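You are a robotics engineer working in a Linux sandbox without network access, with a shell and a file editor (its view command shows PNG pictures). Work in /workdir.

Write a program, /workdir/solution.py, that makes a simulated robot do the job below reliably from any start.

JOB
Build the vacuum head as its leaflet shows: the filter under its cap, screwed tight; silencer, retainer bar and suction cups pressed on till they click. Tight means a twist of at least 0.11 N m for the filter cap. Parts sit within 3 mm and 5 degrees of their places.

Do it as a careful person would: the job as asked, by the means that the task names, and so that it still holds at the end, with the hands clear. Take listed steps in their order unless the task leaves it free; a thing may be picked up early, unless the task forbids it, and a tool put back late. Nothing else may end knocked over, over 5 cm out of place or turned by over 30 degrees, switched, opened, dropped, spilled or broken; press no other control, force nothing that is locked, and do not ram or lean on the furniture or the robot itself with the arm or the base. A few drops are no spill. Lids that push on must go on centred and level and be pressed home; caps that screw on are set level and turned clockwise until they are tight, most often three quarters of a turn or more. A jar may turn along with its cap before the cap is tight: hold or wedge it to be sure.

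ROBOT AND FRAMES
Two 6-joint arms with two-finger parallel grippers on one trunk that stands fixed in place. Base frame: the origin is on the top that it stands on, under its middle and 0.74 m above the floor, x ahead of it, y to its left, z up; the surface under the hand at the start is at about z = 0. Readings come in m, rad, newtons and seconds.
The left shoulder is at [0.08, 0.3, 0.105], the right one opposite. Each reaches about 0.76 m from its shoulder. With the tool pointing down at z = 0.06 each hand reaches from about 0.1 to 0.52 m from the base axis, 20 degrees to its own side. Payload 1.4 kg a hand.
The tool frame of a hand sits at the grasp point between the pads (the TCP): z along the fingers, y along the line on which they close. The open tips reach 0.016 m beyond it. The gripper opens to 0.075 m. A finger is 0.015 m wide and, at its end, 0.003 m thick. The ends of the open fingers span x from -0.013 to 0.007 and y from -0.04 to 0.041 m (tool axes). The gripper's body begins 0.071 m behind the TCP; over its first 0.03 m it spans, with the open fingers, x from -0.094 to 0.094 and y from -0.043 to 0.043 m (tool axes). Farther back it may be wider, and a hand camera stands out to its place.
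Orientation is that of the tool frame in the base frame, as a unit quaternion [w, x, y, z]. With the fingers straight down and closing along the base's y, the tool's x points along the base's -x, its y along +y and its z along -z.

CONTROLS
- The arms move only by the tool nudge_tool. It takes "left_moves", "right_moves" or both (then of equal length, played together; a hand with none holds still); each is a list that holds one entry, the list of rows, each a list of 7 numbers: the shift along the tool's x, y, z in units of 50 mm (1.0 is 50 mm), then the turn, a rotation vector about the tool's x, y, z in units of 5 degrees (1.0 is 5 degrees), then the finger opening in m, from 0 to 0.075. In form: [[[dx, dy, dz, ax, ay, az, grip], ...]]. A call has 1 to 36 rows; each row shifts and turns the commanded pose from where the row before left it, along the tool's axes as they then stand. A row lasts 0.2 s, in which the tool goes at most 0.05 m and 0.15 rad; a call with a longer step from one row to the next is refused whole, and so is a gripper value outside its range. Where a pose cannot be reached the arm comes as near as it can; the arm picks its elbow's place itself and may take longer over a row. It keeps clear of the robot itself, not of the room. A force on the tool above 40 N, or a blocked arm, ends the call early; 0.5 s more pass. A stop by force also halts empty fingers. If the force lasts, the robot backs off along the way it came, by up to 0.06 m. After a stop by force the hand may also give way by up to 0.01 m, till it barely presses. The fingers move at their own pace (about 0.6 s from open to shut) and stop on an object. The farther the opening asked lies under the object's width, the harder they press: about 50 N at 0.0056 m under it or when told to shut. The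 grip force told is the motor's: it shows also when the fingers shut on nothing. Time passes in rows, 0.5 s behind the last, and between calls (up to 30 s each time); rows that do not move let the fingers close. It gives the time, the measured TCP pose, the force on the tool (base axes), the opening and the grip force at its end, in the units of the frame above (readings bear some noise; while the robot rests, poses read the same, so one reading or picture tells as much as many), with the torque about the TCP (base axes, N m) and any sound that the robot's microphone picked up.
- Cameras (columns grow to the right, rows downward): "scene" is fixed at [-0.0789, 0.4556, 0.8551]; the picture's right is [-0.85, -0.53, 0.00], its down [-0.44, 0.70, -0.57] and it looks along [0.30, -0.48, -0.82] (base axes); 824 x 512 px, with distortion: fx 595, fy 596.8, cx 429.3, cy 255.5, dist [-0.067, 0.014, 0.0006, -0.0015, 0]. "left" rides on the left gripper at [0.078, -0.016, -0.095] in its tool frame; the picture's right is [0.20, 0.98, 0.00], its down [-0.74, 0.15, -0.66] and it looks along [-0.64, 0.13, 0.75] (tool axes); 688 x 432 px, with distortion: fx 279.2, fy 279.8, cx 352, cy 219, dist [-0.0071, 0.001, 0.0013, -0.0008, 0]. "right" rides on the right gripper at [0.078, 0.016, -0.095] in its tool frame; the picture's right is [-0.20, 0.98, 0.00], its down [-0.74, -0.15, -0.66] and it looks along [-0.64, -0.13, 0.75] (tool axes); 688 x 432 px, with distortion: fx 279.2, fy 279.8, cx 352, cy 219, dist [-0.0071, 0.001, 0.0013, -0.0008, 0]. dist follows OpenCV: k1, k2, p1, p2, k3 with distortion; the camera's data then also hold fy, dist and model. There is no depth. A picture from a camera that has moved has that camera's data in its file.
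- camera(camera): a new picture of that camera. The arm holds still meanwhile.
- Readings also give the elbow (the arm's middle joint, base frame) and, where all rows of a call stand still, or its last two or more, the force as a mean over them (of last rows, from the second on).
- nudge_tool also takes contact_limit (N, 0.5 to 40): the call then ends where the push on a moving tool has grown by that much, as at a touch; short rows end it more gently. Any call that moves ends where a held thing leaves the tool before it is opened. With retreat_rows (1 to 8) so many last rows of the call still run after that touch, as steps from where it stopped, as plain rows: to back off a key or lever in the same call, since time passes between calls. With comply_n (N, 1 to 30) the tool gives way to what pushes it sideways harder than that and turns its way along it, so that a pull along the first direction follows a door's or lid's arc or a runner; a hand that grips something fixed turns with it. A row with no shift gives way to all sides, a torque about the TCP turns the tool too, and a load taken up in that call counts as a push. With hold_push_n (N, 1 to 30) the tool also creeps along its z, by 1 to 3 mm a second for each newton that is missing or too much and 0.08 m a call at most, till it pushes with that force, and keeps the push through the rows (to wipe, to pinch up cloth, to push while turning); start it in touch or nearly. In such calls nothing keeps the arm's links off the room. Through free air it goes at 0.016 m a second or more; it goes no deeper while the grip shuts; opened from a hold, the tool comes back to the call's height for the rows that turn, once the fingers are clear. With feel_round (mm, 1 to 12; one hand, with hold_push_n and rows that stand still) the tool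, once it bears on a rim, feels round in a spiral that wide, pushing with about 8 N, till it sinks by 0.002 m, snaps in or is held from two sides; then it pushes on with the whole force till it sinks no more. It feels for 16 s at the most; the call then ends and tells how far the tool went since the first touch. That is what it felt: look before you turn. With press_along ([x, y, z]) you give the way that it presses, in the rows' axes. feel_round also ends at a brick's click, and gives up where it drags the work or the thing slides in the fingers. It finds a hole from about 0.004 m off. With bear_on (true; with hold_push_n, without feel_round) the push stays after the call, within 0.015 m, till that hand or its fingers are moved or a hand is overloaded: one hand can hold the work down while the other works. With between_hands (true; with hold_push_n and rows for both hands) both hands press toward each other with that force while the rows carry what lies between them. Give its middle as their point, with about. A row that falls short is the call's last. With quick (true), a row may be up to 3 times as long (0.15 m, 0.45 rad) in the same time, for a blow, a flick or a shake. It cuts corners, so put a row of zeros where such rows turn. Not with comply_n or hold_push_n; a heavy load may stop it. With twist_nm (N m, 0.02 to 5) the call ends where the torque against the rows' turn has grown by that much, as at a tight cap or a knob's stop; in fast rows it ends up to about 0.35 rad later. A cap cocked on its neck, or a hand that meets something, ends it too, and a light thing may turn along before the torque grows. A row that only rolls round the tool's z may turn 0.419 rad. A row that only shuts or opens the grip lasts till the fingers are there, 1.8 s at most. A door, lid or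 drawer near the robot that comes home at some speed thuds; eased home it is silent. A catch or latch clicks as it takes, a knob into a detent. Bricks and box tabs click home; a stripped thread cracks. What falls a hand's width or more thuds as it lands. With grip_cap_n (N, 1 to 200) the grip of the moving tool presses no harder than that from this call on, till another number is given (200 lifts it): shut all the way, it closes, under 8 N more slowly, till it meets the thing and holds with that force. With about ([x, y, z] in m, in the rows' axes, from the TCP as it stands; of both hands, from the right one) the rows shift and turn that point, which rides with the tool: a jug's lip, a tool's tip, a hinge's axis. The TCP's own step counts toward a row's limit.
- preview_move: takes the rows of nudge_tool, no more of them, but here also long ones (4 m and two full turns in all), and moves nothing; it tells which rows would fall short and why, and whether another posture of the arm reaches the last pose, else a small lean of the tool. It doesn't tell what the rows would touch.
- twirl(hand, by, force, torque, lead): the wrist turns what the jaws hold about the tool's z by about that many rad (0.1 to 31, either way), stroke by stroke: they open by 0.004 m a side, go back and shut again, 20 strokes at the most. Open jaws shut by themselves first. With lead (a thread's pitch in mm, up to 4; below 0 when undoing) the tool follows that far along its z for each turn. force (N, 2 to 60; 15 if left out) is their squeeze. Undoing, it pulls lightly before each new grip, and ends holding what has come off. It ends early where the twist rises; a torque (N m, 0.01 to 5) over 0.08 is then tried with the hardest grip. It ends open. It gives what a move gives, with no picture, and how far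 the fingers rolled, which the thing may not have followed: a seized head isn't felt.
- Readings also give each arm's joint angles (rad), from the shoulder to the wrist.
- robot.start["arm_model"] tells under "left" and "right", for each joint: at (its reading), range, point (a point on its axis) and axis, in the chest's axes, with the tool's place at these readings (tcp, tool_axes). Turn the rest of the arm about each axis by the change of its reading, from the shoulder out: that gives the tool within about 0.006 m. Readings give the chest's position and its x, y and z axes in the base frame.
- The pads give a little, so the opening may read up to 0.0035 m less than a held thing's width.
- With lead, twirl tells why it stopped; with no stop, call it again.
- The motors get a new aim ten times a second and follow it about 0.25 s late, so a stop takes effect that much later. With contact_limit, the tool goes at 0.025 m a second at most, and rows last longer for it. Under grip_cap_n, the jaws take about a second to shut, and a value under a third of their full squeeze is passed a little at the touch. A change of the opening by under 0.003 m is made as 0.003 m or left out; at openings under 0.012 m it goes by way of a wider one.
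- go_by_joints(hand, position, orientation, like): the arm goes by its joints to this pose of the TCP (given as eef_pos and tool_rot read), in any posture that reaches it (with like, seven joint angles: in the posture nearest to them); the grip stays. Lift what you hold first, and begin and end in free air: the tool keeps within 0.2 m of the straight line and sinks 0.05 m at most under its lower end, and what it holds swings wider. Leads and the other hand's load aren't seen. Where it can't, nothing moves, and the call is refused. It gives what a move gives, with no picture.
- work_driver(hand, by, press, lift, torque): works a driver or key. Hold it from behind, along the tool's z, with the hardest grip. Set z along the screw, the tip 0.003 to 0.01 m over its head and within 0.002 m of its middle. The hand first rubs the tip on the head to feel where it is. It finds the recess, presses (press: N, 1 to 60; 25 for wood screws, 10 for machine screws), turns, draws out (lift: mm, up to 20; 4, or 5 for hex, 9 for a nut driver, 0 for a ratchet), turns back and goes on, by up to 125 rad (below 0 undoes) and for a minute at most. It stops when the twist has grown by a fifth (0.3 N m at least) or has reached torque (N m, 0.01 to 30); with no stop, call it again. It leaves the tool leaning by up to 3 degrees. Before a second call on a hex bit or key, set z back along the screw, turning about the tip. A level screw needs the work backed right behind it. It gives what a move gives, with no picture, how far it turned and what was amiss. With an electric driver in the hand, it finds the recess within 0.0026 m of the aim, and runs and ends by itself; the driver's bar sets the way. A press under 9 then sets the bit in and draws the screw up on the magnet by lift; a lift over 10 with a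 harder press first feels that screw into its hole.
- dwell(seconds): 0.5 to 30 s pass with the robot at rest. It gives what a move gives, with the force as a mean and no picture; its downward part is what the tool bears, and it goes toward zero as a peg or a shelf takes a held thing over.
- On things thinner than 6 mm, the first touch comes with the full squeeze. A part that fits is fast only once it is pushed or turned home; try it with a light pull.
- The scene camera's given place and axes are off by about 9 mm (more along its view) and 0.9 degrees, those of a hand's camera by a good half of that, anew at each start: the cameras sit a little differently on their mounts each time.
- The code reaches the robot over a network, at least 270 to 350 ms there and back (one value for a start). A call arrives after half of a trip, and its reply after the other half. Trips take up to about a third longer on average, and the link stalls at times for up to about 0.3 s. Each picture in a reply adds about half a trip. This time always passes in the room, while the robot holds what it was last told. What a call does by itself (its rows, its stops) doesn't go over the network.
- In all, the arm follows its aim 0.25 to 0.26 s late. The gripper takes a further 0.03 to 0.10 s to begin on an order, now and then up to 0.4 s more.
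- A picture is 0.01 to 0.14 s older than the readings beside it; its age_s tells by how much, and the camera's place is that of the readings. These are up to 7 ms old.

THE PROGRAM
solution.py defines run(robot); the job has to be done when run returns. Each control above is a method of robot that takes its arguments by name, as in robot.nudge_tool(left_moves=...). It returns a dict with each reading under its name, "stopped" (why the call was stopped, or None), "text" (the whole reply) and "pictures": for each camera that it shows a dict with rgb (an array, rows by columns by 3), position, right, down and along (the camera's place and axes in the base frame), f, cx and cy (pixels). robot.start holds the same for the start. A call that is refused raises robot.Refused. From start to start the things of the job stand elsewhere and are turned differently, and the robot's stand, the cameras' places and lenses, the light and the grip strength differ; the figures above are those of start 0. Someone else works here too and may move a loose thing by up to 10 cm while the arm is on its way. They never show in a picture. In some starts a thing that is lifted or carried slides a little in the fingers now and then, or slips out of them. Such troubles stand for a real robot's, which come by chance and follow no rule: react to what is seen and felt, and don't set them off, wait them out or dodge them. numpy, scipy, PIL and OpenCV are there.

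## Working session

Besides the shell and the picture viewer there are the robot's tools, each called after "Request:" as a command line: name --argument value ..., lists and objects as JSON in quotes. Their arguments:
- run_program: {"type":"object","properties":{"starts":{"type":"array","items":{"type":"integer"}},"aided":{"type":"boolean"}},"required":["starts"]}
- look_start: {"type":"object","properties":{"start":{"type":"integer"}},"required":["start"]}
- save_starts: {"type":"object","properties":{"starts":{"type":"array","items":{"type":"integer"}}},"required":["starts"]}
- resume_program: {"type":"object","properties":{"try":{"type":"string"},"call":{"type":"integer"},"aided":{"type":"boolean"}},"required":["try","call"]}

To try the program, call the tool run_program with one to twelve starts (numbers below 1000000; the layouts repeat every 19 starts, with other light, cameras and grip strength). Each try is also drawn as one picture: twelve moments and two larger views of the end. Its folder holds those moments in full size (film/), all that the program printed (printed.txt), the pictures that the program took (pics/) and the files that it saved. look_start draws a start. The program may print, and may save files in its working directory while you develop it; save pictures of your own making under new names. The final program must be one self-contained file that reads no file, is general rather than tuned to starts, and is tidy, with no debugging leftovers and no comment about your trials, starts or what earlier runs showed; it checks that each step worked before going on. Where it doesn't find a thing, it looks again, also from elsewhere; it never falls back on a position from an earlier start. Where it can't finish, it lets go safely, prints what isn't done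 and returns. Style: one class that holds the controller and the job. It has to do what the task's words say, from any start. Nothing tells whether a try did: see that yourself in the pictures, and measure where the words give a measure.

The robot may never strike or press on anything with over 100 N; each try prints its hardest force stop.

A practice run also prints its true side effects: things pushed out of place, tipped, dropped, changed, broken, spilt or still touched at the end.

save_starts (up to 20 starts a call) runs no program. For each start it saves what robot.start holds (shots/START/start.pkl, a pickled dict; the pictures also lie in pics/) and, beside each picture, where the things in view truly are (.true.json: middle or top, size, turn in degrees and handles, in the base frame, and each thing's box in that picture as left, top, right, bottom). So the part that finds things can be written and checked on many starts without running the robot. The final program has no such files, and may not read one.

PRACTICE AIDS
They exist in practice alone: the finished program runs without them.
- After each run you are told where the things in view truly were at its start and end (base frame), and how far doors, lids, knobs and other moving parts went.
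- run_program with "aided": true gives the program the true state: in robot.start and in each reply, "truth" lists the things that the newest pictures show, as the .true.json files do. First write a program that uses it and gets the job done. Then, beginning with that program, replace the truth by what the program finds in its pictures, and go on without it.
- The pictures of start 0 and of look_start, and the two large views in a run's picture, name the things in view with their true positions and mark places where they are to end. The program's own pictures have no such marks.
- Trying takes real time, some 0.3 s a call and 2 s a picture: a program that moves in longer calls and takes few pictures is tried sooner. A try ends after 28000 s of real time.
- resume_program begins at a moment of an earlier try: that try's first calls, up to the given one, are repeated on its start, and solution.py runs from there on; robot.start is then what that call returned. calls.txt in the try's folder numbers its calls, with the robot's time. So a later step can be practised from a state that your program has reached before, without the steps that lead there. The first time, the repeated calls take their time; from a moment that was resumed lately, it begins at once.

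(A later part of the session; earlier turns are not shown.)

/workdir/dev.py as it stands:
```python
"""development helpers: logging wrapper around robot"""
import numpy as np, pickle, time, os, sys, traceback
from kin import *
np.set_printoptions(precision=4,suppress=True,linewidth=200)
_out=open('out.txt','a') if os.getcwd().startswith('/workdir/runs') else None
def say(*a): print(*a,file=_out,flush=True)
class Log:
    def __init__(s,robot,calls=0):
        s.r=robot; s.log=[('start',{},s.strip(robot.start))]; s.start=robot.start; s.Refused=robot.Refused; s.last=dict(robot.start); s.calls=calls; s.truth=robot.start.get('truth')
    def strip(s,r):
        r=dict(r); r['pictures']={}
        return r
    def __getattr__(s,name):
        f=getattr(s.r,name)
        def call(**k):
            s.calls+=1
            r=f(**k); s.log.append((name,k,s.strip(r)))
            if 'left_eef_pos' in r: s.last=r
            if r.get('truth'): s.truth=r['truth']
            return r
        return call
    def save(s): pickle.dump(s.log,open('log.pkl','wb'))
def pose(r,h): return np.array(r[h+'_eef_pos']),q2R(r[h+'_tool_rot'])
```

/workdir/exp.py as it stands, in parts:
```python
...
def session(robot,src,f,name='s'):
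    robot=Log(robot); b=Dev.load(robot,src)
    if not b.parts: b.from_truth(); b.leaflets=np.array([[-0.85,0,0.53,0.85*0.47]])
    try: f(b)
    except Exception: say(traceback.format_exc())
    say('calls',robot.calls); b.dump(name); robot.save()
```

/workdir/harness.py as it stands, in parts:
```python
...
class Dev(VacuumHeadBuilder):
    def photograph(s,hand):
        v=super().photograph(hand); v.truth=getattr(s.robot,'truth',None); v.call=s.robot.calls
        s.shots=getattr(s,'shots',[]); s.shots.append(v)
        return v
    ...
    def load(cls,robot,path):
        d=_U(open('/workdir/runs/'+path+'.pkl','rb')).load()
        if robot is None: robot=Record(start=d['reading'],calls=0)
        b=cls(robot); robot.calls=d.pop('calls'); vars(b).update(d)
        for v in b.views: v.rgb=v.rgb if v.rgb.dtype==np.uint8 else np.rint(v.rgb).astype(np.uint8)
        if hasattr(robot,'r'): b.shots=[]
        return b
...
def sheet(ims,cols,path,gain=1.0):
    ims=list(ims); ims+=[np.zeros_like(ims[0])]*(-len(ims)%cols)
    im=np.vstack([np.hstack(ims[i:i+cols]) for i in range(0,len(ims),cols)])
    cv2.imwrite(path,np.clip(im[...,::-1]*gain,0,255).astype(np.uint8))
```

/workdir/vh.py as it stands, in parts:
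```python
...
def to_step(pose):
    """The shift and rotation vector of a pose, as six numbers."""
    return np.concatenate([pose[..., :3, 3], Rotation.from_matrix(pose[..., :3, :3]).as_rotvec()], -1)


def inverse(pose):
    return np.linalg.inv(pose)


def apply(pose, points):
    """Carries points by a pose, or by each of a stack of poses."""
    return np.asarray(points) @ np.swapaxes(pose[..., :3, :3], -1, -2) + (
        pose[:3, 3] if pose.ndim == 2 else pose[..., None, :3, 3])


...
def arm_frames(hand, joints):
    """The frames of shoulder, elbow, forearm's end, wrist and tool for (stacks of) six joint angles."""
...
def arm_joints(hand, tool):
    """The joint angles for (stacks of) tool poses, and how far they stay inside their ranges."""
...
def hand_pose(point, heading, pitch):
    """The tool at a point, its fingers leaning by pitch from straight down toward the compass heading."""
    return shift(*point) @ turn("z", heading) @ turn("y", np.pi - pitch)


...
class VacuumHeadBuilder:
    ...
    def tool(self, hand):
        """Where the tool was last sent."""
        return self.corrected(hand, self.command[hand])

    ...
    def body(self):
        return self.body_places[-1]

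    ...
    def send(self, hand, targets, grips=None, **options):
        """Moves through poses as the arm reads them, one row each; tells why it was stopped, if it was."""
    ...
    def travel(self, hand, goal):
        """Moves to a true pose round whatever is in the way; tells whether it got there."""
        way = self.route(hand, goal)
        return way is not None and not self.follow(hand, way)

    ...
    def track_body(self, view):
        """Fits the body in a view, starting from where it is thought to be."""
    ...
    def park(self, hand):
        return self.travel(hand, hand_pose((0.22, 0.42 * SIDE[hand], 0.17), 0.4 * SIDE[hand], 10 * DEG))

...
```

```bash
cd /workdir; cat > t13.py <<'EOF'
from harness import *
b=Dev.load(None,'009_start0/s')
for v in b.views+b.shots:
    f=b.track_body(v)
    if f.quality<0.5 or f.count<90: continue
    D=b.body@inverse(f.pose)   # correction of the tool
    sd=np.sqrt(np.diag(np.linalg.inv(f.information+np.eye(6))))
    say(v.call,v.hand,'q %.2f'%f.quality,f.count,'tcp err',((D@v.tool-v.tool)[:3,3]*1000).round(1),'body err',((D@f.pose-f.pose)[:3,3]*1000).round(1),np.degrees(to_step(D)[3:]).round(2),'sd',(sd*[1e3,1e3,1e3,57,57,57]).round(1),v.joints.round(2))
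sheet([v.rgb[::-1,::-1] for v in b.shots],3,'tmp/m.png',1.3)
EOF
python3 t13.py
```

```text
10 left q 0.90 280 tcp err [0.1 0.1 0.1] body err [0.3 0.4 0.1] [ 0.11 -0.07  0.01] sd [0.2 0.2 0.2 0.2 0.2 0.1] [-0.69  0.37  1.24  1.46  0.16 -1.91]
12 left q 0.88 228 tcp err [-0.1  0.5  0. ] body err [0.3 0.6 0.1] [-0.01 -0.09  0.13] sd [0.1 0.2 0.2 0.2 0.1 0.1] [-0.71  0.08  1.6   1.4   0.16 -1.94]
14 left q 0.90 253 tcp err [0.3 0.3 0. ] body err [0.4 0.4 0. ] [ 0.02 -0.03 -0.01] sd [0.3 0.3 0.3 0.1 0.2 0.1] [-0.86  0.12  1.51  1.38  0.11  0.7 ]
16 left q 0.91 185 tcp err [ 0.3 -0.6 -0.9] body err [-0.3 -1.  -0.5] [-0.15  0.01 -0.21] sd [0.2 0.4 0.4 0.2 0.2 0.2] [-0.75  0.08  1.61  1.46 -0.17  1.52]
22 left q 0.97 100 tcp err [-1.2 -1.5  1.8] body err [ 0.2 -0.6 -0.6] [ 0.32 -0.12  0.14] sd [1.1 2.6 1.9 0.9 0.5 1. ] [ 0.22  0.09  1.59  1.42 -0.17  1.8 ]
24 left q 0.78 98 tcp err [-1.1 -0.7  0.3] body err [-0.6 -0.6  0.3] [ 0.   -0.03  0.06] sd [0.9 3.4 1.8 0.4 0.3 0.5] [ 0.37 -0.34  1.97  1.45 -0.17  1.94]
33 right q 0.94 270 tcp err [ 0.4 -0.   0.3] body err [-0.1 -0.1  0.3] [-0.03  0.17 -0.08] sd [0.2 0.2 0.2 0.2 0.2 0.1] [ 0.68  0.36  1.26  1.46 -0.17  1.91]
35 right q 0.91 206 tcp err [ 0.6 -0.4 -0. ] body err [ 1.  -0.6  0.1] [-0.03 -0.12 -0.08] sd [0.3 0.2 0.3 0.2 0.3 0.1] [ 0.71  0.08  1.61  1.39 -0.17  1.93]
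37 right q 0.96 281 tcp err [-0.1 -0.4 -0.1] body err [-0.1 -0.4 -0.1] [0.   0.   0.01] sd [0.1 0.3 0.2 0.1 0.1 0.1] [ 0.86  0.11  1.51  1.39 -0.12 -0.7 ]
39 right q 0.95 201 tcp err [-0.4  0.8 -0.4] body err [-0.2  1.  -0.2] [ 0.06 -0.07  0.  ] sd [0.2 0.5 0.4 0.2 0.2 0.1] [ 0.75  0.07  1.61  1.47  0.18 -1.52]
50 left q 0.97 263 tcp err [-0.2 -0.2  0.2] body err [-0.2 -0.2  0.2] [ 0.03  0.01 -0.01] sd [0.1 0.2 0.2 0.2 0.1 0.1] [-0.84  0.09  1.68  1.04  0.02 -1.55]
52 left q 0.97 261 tcp err [ 0.2  0.  -0.4] body err [ 0.  -0.  -0.4] [-0.01  0.08  0.03] sd [0.2 0.2 0.2 0.1 0.1 0.1] [-1.11 -0.08  1.89  0.74 -0.35 -1.38]
54 left q 0.89 284 tcp err [-0.7 -0.4  0.3] body err [-0.9 -0.4  0.2] [ 0.01  0.05 -0.04] sd [0.3 0.2 0.1 0.1 0.1 0.1] [-0.87 -0.58  2.49  0.2   0.01 -0.03]
56 left q 0.99 280 tcp err [ 0.  -0.3  0.2] body err [-0.1 -0.2  0.2] [ 0.04  0.01 -0.06] sd [0.1 0.2 0.1 0.1 0.1 0.1] [-0.68 -0.21  2.08  0.68  0.35  1.29]
58 left q 0.91 292 tcp err [0.6 0.4 0. ] body err [0.7 0.3 0. ] [-0.02 -0.04  0.08] sd [0.1 0.2 0.2 0.1 0.1 0.1] [-0.93  0.09  1.67  1.04 -0.01  1.5 ]
60 left q 0.94 289 tcp err [-0.5 -0.5 -0.2] body err [-0.9 -0.5 -0.3] [ 0.04  0.1  -0.2 ] sd [0.2 0.1 0.1 0.1 0.1 0.1] [-0.88  0.05  1.77  0.9   0.   -0.02]
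62 left q 0.91 298 tcp err [-0.1  0.3 -0. ] body err [ 0.   0.4 -0. ] [ 0.   -0.04  0.05] sd [0.2 0.1 0.1 0.1 0.1 0.1] [-1.13 -0.41  2.29  0.56 -0.51 -0.63]
64 left q 0.92 282 tcp err [ 0.3 -0.  -0.2] body err [ 0.3 -0.1 -0.1] [-0.05  0.02  0.05] sd [0.1 0.3 0.1 0.1 0.1 0.1] [-0.5  -0.26  2.19  0.58  0.59  0.7 ]
67 right q 0.95 255 tcp err [-0.  -0.  -0.3] body err [-0.1  0.2 -0.2] [0.1  0.02 0.04] sd [0.2 0.2 0.2 0.1 0.1 0.1] [ 0.81  0.17  1.59  1.12 -0.04 -1.65]
69 right q 0.86 271 tcp err [-0.1  0.5 -0.3] body err [-0.   0.2 -0.4] [-0.1  -0.04  0.  ] sd [0.1 0.3 0.1 0.1 0.1 0.1] [ 0.67 -0.12  2.01  0.75 -0.38 -1.36]
71 right q 0.90 291 tcp err [ 0.  -0.5  0.4] body err [ 0.3 -0.7  0.4] [-0.05 -0.05 -0.12] sd [0.2 0.3 0.1 0.1 0.1 0.1] [ 0.85 -0.49  2.45  0.23 -0.05 -0.02]
73 right q 0.97 289 tcp err [-0.1  0.1  0.1] body err [-0.1  0.1  0.1] [-0.01  0.02 -0.02] sd [0.2 0.1 0.1 0.1 0.1 0.1] [ 1.04 -0.14  2.04  0.73  0.3   1.28]
75 right q 0.95 304 tcp err [-0.6  0.4  0.3] body err [-0.6  0.7  0.3] [0.08 0.04 0.15] sd [0.2 0.1 0.2 0.1 0.1 0.1] [ 0.82  0.16  1.62  1.11 -0.04  1.5 ]
77 right q 0.97 273 tcp err [ 0.5 -0.8 -0.5] body err [ 0.6 -0.6 -0.5] [ 0.1   0.02 -0.1 ] sd [0.1 0.2 0.1 0.1 0.1 0.1] [ 0.86  0.12  1.71  0.97 -0.04 -0.03]
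79 right q 0.88 299 tcp err [-0.1  0.5  0.1] body err [-0.3  0.4  0. ] [-0.04  0.07  0.04] sd [0.1 0.3 0.1 0.1 0.1 0.2] [ 0.5  -0.17  2.14  0.63 -0.61 -0.73]
81 right q 0.91 302 tcp err [-0.2  0.1 -0.2] body err [-0.1  0.1 -0.1] [-0.03 -0.1   0.04] sd [0.2 0.2 0.1 0.1 0.1 0.1] [ 1.09 -0.33  2.26  0.58  0.46  0.55]
84 right q 0.93 123 tcp err [-0.3  0.3  0.5] body err [-0.9  0.2 -0.7] [-0.19  0.26  0.08] sd [0.7 0.4 0.4 0.2 0.2 0.4] [ 1.12 -0.25  2.15  1.14  0.2   1.11]
92 right q 0.83 280 tcp err [-2.4  0.5 -0.3] body err [-2.6  0.8 -0.4] [0.09 0.12 0.17] sd [0.2 0.1 0.2 0.1 0.1 0.1] [0.98 0.47 1.21 1.28 0.16 0.79]
94 right q 0.88 259 tcp err [-2.2  0.7 -0.5] body err [-2.3  1.  -0.7] [0.12 0.13 0.14] sd [0.2 0.1 0.1 0.1 0.1 0.1] [0.97 0.47 1.25 1.24 0.16 0.79]
95 left q 0.87 277 tcp err [-0.2 -0.1  0.5] body err [-0.  -0.4  0.9] [-0.17  0.05  0.12] sd [0.3 0.5 0.2 0.1 0.1 0.1] [-0.15 -0.64  2.28  0.84  0.92  0.84]
99 left q 0.86 262 tcp err [-0.3 -0.3  0.6] body err [-0.1 -0.4  0.8] [-0.11  0.07  0.16] sd [0.3 0.5 0.2 0.1 0.1 0.2] [-0.15 -0.64  2.28  0.84  0.93  0.84]
102 right q 0.80 302 tcp err [-0.4 -0.5 -0.7] body err [-0.7 -0.5 -0.8] [ 0.05  0.09 -0.12] sd [0.2 0.1 0.2 0.1 0.1 0.1] [0.99 0.46 1.16 1.35 0.16 0.8 ]
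103 left q 0.80 277 tcp err [-0.5 -0.3  0.6] body err [-0.2 -0.4  0.9] [-0.14  0.07  0.2 ] sd [0.3 0.5 0.2 0.1 0.1 0.2] [-0.15 -0.64  2.28  0.84  0.93  0.84]
```

View /workdir/tmp/m.png

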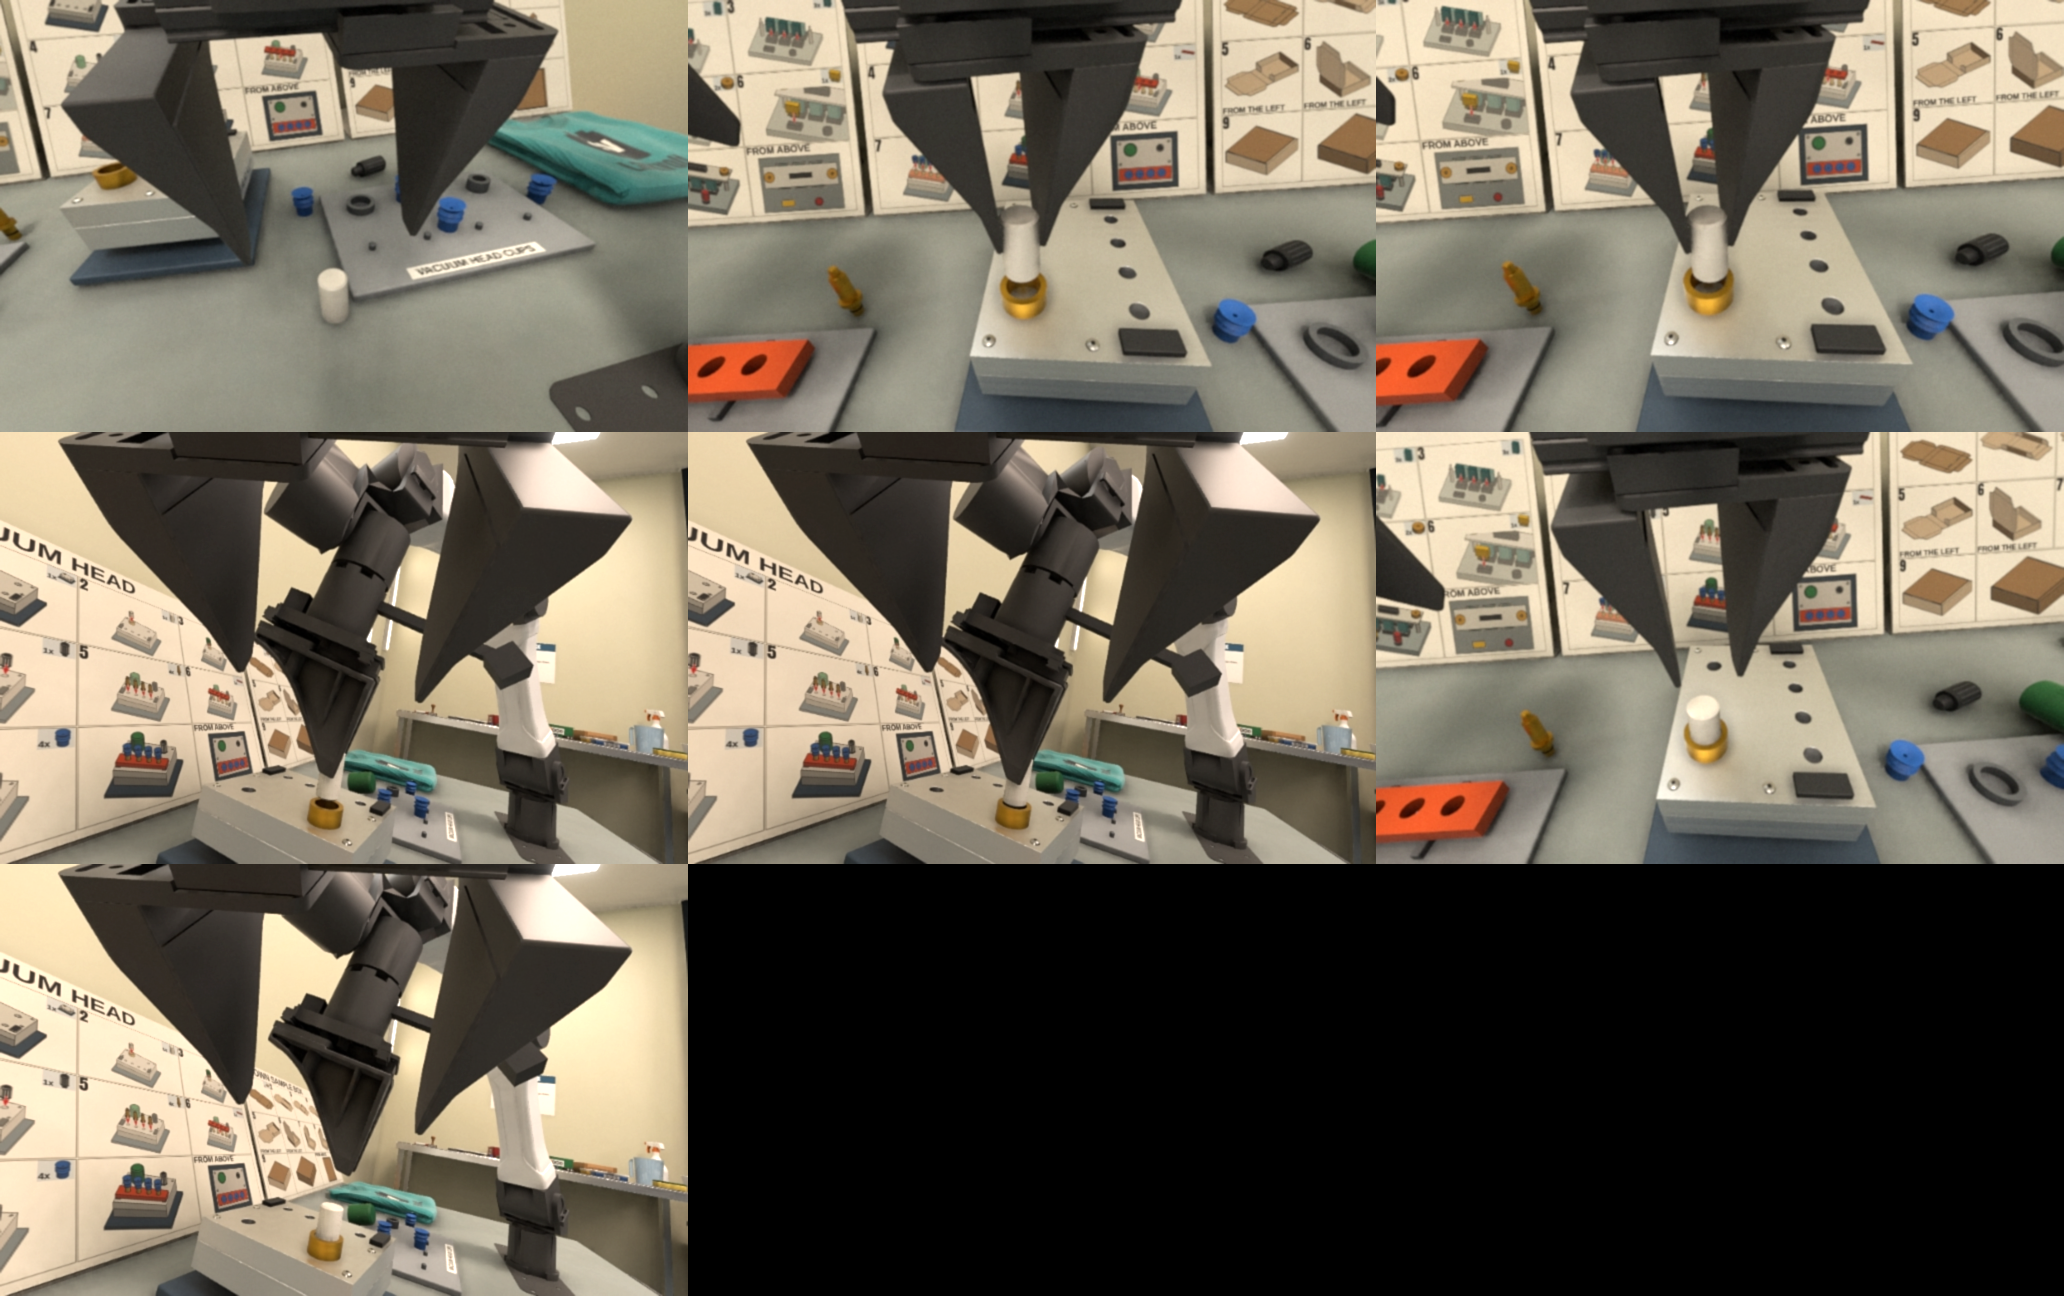

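```bash
cd /workdir; cat > solution.py <<'EOF'
import sys; sys.path.insert(0,'/workdir')
from exp import *
def f(b):
    for h,hd in (('right',10),('left',-50)):
        T=hand_pose(apply(b.body,[-0.01,0,0.125]),hd*DEG,15*DEG); assert b.travel(h,T)
        C=b.command[h].copy(); q=arm_joints(h,C)[0]; ref=None
        def J(q):
            return np.array([to_step(inverse(C)@arm_frames(h,q+1e-4*e)[-1])/1e-4 for e in np.eye(6)]).T
        Jm=J(q)
        cases=[(j,s*0.04,4) for j in range(6) for s in (-1,1)]+[(0,s*0.1,1) for s in (-1,1)]+[(0,s*0.015,2) for s in (-1,1,-1,1)]
        for j,d,n in cases if h=='right' else cases[:2]+cases[-4:]:
            e=np.eye(6)[j]; path=[q+d*e]*2+[q+d*e*k for k in np.linspace(1,0,n+1)[1:]]+[q]
            b.send(h,arm_frames(h,np.array(path))[-1]); v=b.photograph(h); fb=b.track_body(v)
            Tt=b.body@inverse(fb.pose)@v.tool; err=to_step(inverse(v.tool)@Tt)
            W=np.array([1,1,1,.25,.25,.25]); dq=np.linalg.solve(Jm,err)
            say(h,j,d,n,'motor-cmd',np.degrees(v.joints-q).round(2),'link-motor',np.degrees(dq).round(2),'tcp: true-cmd',((Tt-b.tool(h))[:3,3]*1000).round(1),'true-read',((Tt-v.tool)[:3,3]*1000).round(1))
        b.park(h)
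def run(robot): session(robot,'007_start0/survey',f)
EOF
```

```text
(no output)
```

Request:
resume_program --try "007_start0" --call 82

```text
start 0: the program ran to its end; ended at 243 s after 52 calls; force stops 0; side effects: none; picture: runs/010_start0/film.png
truly, at the start (base frame, m): vacuum head body middle [0.314, 0.008, 0.039], turned -6.0 degrees; cup stem middle [0.156, 0.168, 0.027], turned -162.0 degrees; cup stem middle [0.264, 0.373, 0.027], turned -146.0 degrees; cup stem middle [0.209, 0.141, 0.027], turned 53.0 degrees; air filter middle [0.166, -0.107, 0.017], turned 59.0 degrees; retainer bar middle [0.275, 0.26, 0.02], turned -90.0 degrees; suction cup middle [0.246, -0.334, 0.012], turned 97.0 degrees; suction cup middle [0.293, -0.102, 0.012], turned -73.0 degrees; suction cup middle [0.221, -0.22, 0.02], turned -141.0 degrees; suction cup middle [0.274, -0.203, 0.02], turned 91.0 degrees; filter cap middle [0.321, -0.252, 0.022], turned -3.0 degrees; silencer middle [0.354, -0.19, 0.01], turned -161.0 degrees; stem board middle [0.24, 0.26, 0.013], turned -90.0 degrees; box leaflet middle [0.571, -0.412, 0.133], turned -90.0 degrees; cup board middle [0.24, -0.22, 0.01], turned -90.0 degrees; backup pack leaflet middle [0.571, 0.452, 0.133], turned -90.0 degrees
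truly, at the end (base frame, m): vacuum head body middle [0.314, 0.008, 0.039], turned -6.0 degrees; cup stem middle [0.264, 0.373, 0.027], turned -146.0 degrees; cup stem middle [0.33, 0.185, 0.027], turned 172.0 degrees; air filter middle [0.166, -0.107, 0.017], turned 59.0 degrees; retainer bar middle [0.275, 0.26, 0.02], turned -90.0 degrees; suction cup middle [0.246, -0.334, 0.012], turned 97.0 degrees; suction cup middle [0.293, -0.102, 0.012], turned -73.0 degrees; suction cup middle [0.221, -0.22, 0.02], turned -141.0 degrees; suction cup middle [0.274, -0.203, 0.02], turned 91.0 degrees; filter cap middle [0.321, -0.252, 0.022], turned -3.0 degrees; silencer middle [0.354, -0.19, 0.01], turned -161.0 degrees; yellow t-shirt middle [0.265, 0.519, 0.011], its own corners (two of the hem, then the upper outer ends) [[0.385, 0.543, 0.013], [0.383, 0.478, 0.009], [0.297, 0.449, 0.009], [0.298, 0.592, 0.011]], the middle of its top edge [0.39, 0.522, 0.008], 27% lying open; teal t-shirt middle [0.315, -0.481, 0.011], its own corners (two of the hem, then the upper outer ends) [[0.435, -0.457, 0.013], [0.433, -0.522, 0.009], [0.347, -0.551, 0.009], [0.348, -0.408, 0.011]], the middle of its top edge [0.44, -0.478, 0.008], 28% lying open; stem board middle [0.24, 0.26, 0.013], turned -90.0 degrees; cup board middle [0.24, -0.22, 0.01], turned -90.0 degrees; backup pack leaflet middle [0.571, 0.452, 0.133], turned -90.0 degrees
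```

```bash
cd /workdir; cat runs/010*/out.txt
```

```text
right 0 -0.04 4 motor-cmd [-0.16 -0.2   0.31 -0.09 -0.2  -0.11] link-motor [-0.11 -0.13  0.26 -0.1  -0.13  0.03] tcp: true-cmd [-0.3 -1.8 -0.4] true-read [-0.1 -0.7 -0.3]
right 0 0.04 4 motor-cmd [ 0.09 -0.19  0.38 -0.09 -0.2  -0.11] link-motor [ 0.15 -0.22  0.46 -0.28 -0.22 -0.03] tcp: true-cmd [-3.3  0.2 -1.2] true-read [-1.7  0.4 -0.6]
right 1 -0.04 4 motor-cmd [ 0.15  0.07 -0.13  0.06  0.11 -0.11] link-motor [ 0.09 -0.2   0.31 -0.14 -0.13  0.06] tcp: true-cmd [-1.6  0.7  0. ] true-read [-1.2  0.1 -0.1]
right 1 0.04 4 motor-cmd [-0.   -0.29  0.39 -0.24 -0.08 -0.09] link-motor [ 0.09 -0.22  0.38 -0.21 -0.21  0.01] tcp: true-cmd [-1.9 -0.2 -0.2] true-read [-1.4  0.2 -0.3]
right 2 -0.04 4 motor-cmd [-0.1  -0.18  0.2  -0.11 -0.13 -0.01] link-motor [ 0.14 -0.27  0.49 -0.28 -0.18  0.01] tcp: true-cmd [-1.6 -0.1 -0.2] true-read [-1.7  0.3 -0.5]
right 2 0.04 4 motor-cmd [ 0.13 -0.06 -0.05  0.18  0.2   0.17] link-motor [-0.08 -0.21  0.35 -0.19 -0.25 -0.05] tcp: true-cmd [-1.1 -0.6  0.3] true-read [-0.5 -0.4 -0.2]
right 3 -0.04 4 motor-cmd [ 0.09 -0.25  0.25 -0.2   0.09 -0.01] link-motor [-0.02 -0.14  0.28 -0.11 -0.18  0.04] tcp: true-cmd [-1.1 -0.2  0.2] true-read [-0.7 -0.2 -0.4]
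right 3 0.04 4 motor-cmd [ 0.13 -0.14  0.09  0.21  0.1   0.02] link-motor [-0.07 -0.25  0.48 -0.28 -0.22  0.  ] tcp: true-cmd [-1.8 -1.1 -0.1] true-read [-0.6 -0.5 -0.5]
right 4 -0.04 4 motor-cmd [-0.02 -0.13 -0.01  0.14 -0.31  0.07] link-motor [ 0.08 -0.33  0.54 -0.34 -0.26 -0.04] tcp: true-cmd [-2.4  0.3  0.6] true-read [-1.5  0.2 -0.3]
right 4 0.04 4 motor-cmd [ 0.12 -0.2   0.36 -0.12  0.32  0.04] link-motor [-0.   -0.19  0.41 -0.22 -0.08  0.05] tcp: true-cmd [-1.1 -1.2 -0.9] true-read [-0.6 -0.4 -0.6]
right 5 -0.04 4 motor-cmd [ 0.1  -0.23  0.23 -0.1   0.09 -0.19] link-motor [-0.04 -0.27  0.43 -0.22 -0.21 -0.04] tcp: true-cmd [-1.5 -0.7  0.2] true-read [-0.8 -0.4 -0.2]
right 5 0.04 4 motor-cmd [-0.06 -0.37  0.5  -0.21 -0.08 -0.08] link-motor [ 0.1  -0.29  0.5  -0.32 -0.2   0.01] tcp: true-cmd [-2.  -0.8 -0.2] true-read [-1.4  0.3 -0.4]
right 0 -0.1 1 motor-cmd [-0.02 -0.4   0.48 -0.19 -0.02 -0.18] link-motor [ 0.1  -0.22  0.38 -0.21 -0.16  0.03] tcp: true-cmd [-2.  -0.9  0.1] true-read [-1.3  0.2 -0.3]
right 0 0.1 1 motor-cmd [-0.01 -0.19  0.41 -0.46 -0.02 -0.01] link-motor [ 0.05 -0.12  0.13  0.02 -0.06  0.1 ] tcp: true-cmd [-0.6  0.1 -0.4] true-read [-0.8 -0.1  0.1]
right 0 -0.015 2 motor-cmd [-0.02 -0.3   0.44 -0.34 -0.   -0.05] link-motor [-0.16 -0.15  0.34 -0.18 -0.25 -0.04] tcp: true-cmd [-0.2 -1.1 -0.5] true-read [-0.1 -0.7 -0.5]
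right 0 0.015 2 motor-cmd [ 0.05 -0.28  0.45 -0.38 -0.01 -0.15] link-motor [ 0.2  -0.25  0.43 -0.24 -0.17  0.03] tcp: true-cmd [-2.3  0.6 -0.5] true-read [-1.9  0.6 -0.4]
right 0 -0.015 2 motor-cmd [-0.08 -0.35  0.37 -0.23 -0.02 -0.  ] link-motor [-0.09 -0.16  0.31 -0.17 -0.15  0.03] tcp: true-cmd [-0.2 -1.3  0.2] true-read [-0.2 -0.5 -0.4]
right 0 0.015 2 motor-cmd [ 0.17 -0.27  0.26 -0.16  0.01 -0.03] link-motor [ 0.18 -0.19  0.42 -0.23 -0.16 -0.01] tcp: true-cmd [-2.9  0.8 -0.1] true-read [-1.8  0.5 -0.7]
left 0 -0.04 4 motor-cmd [ 0.12 -0.2   0.26 -0.26  0.06  0.09] link-motor [-0.1  -0.08  0.16 -0.15 -0.01  0.05] tcp: true-cmd [-0.   0.1 -0.2] true-read [-0.5 -0.4 -0.2]
left 0 0.04 4 motor-cmd [ 0.11 -0.06  0.24 -0.23  0.02 -0.27] link-motor [ 0.2  -0.16  0.31 -0.23  0.05  0.07] tcp: true-cmd [ 1.1  1.4 -1. ] true-read [ 0.8  1.1 -0.3]
left 0 -0.015 2 motor-cmd [ 0.07 -0.04  0.24 -0.22  0.09 -0.05] link-motor [-0.14 -0.08  0.2  -0.14 -0.    0.05] tcp: true-cmd [-0.7 -0.2 -1.2] true-read [-0.9 -0.4 -0.4]
left 0 0.015 2 motor-cmd [ 0.16  0.05  0.01 -0.1   0.1  -0.06] link-motor [ 0.16 -0.18  0.32 -0.25  0.01  0.04] tcp: true-cmd [ 1.5  1.1 -0.6] true-read [ 0.7  0.9 -0.3]
left 0 -0.015 2 motor-cmd [ 0.1   0.1   0.06 -0.13  0.14  0.02] link-motor [-0.09 -0.13  0.21 -0.13  0.    0.09] tcp: true-cmd [-0.3 -0.2 -1. ] true-read [-0.7 -0.1 -0.1]
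left 0 0.015 2 motor-cmd [ 0.08  0.09  0.08 -0.08  0.09 -0.09] link-motor [ 0.18 -0.13  0.32 -0.25  0.05  0.05] tcp: true-cmd [ 0.9  1.  -1.5] true-read [ 0.7  0.9 -0.6]
calls 134
```

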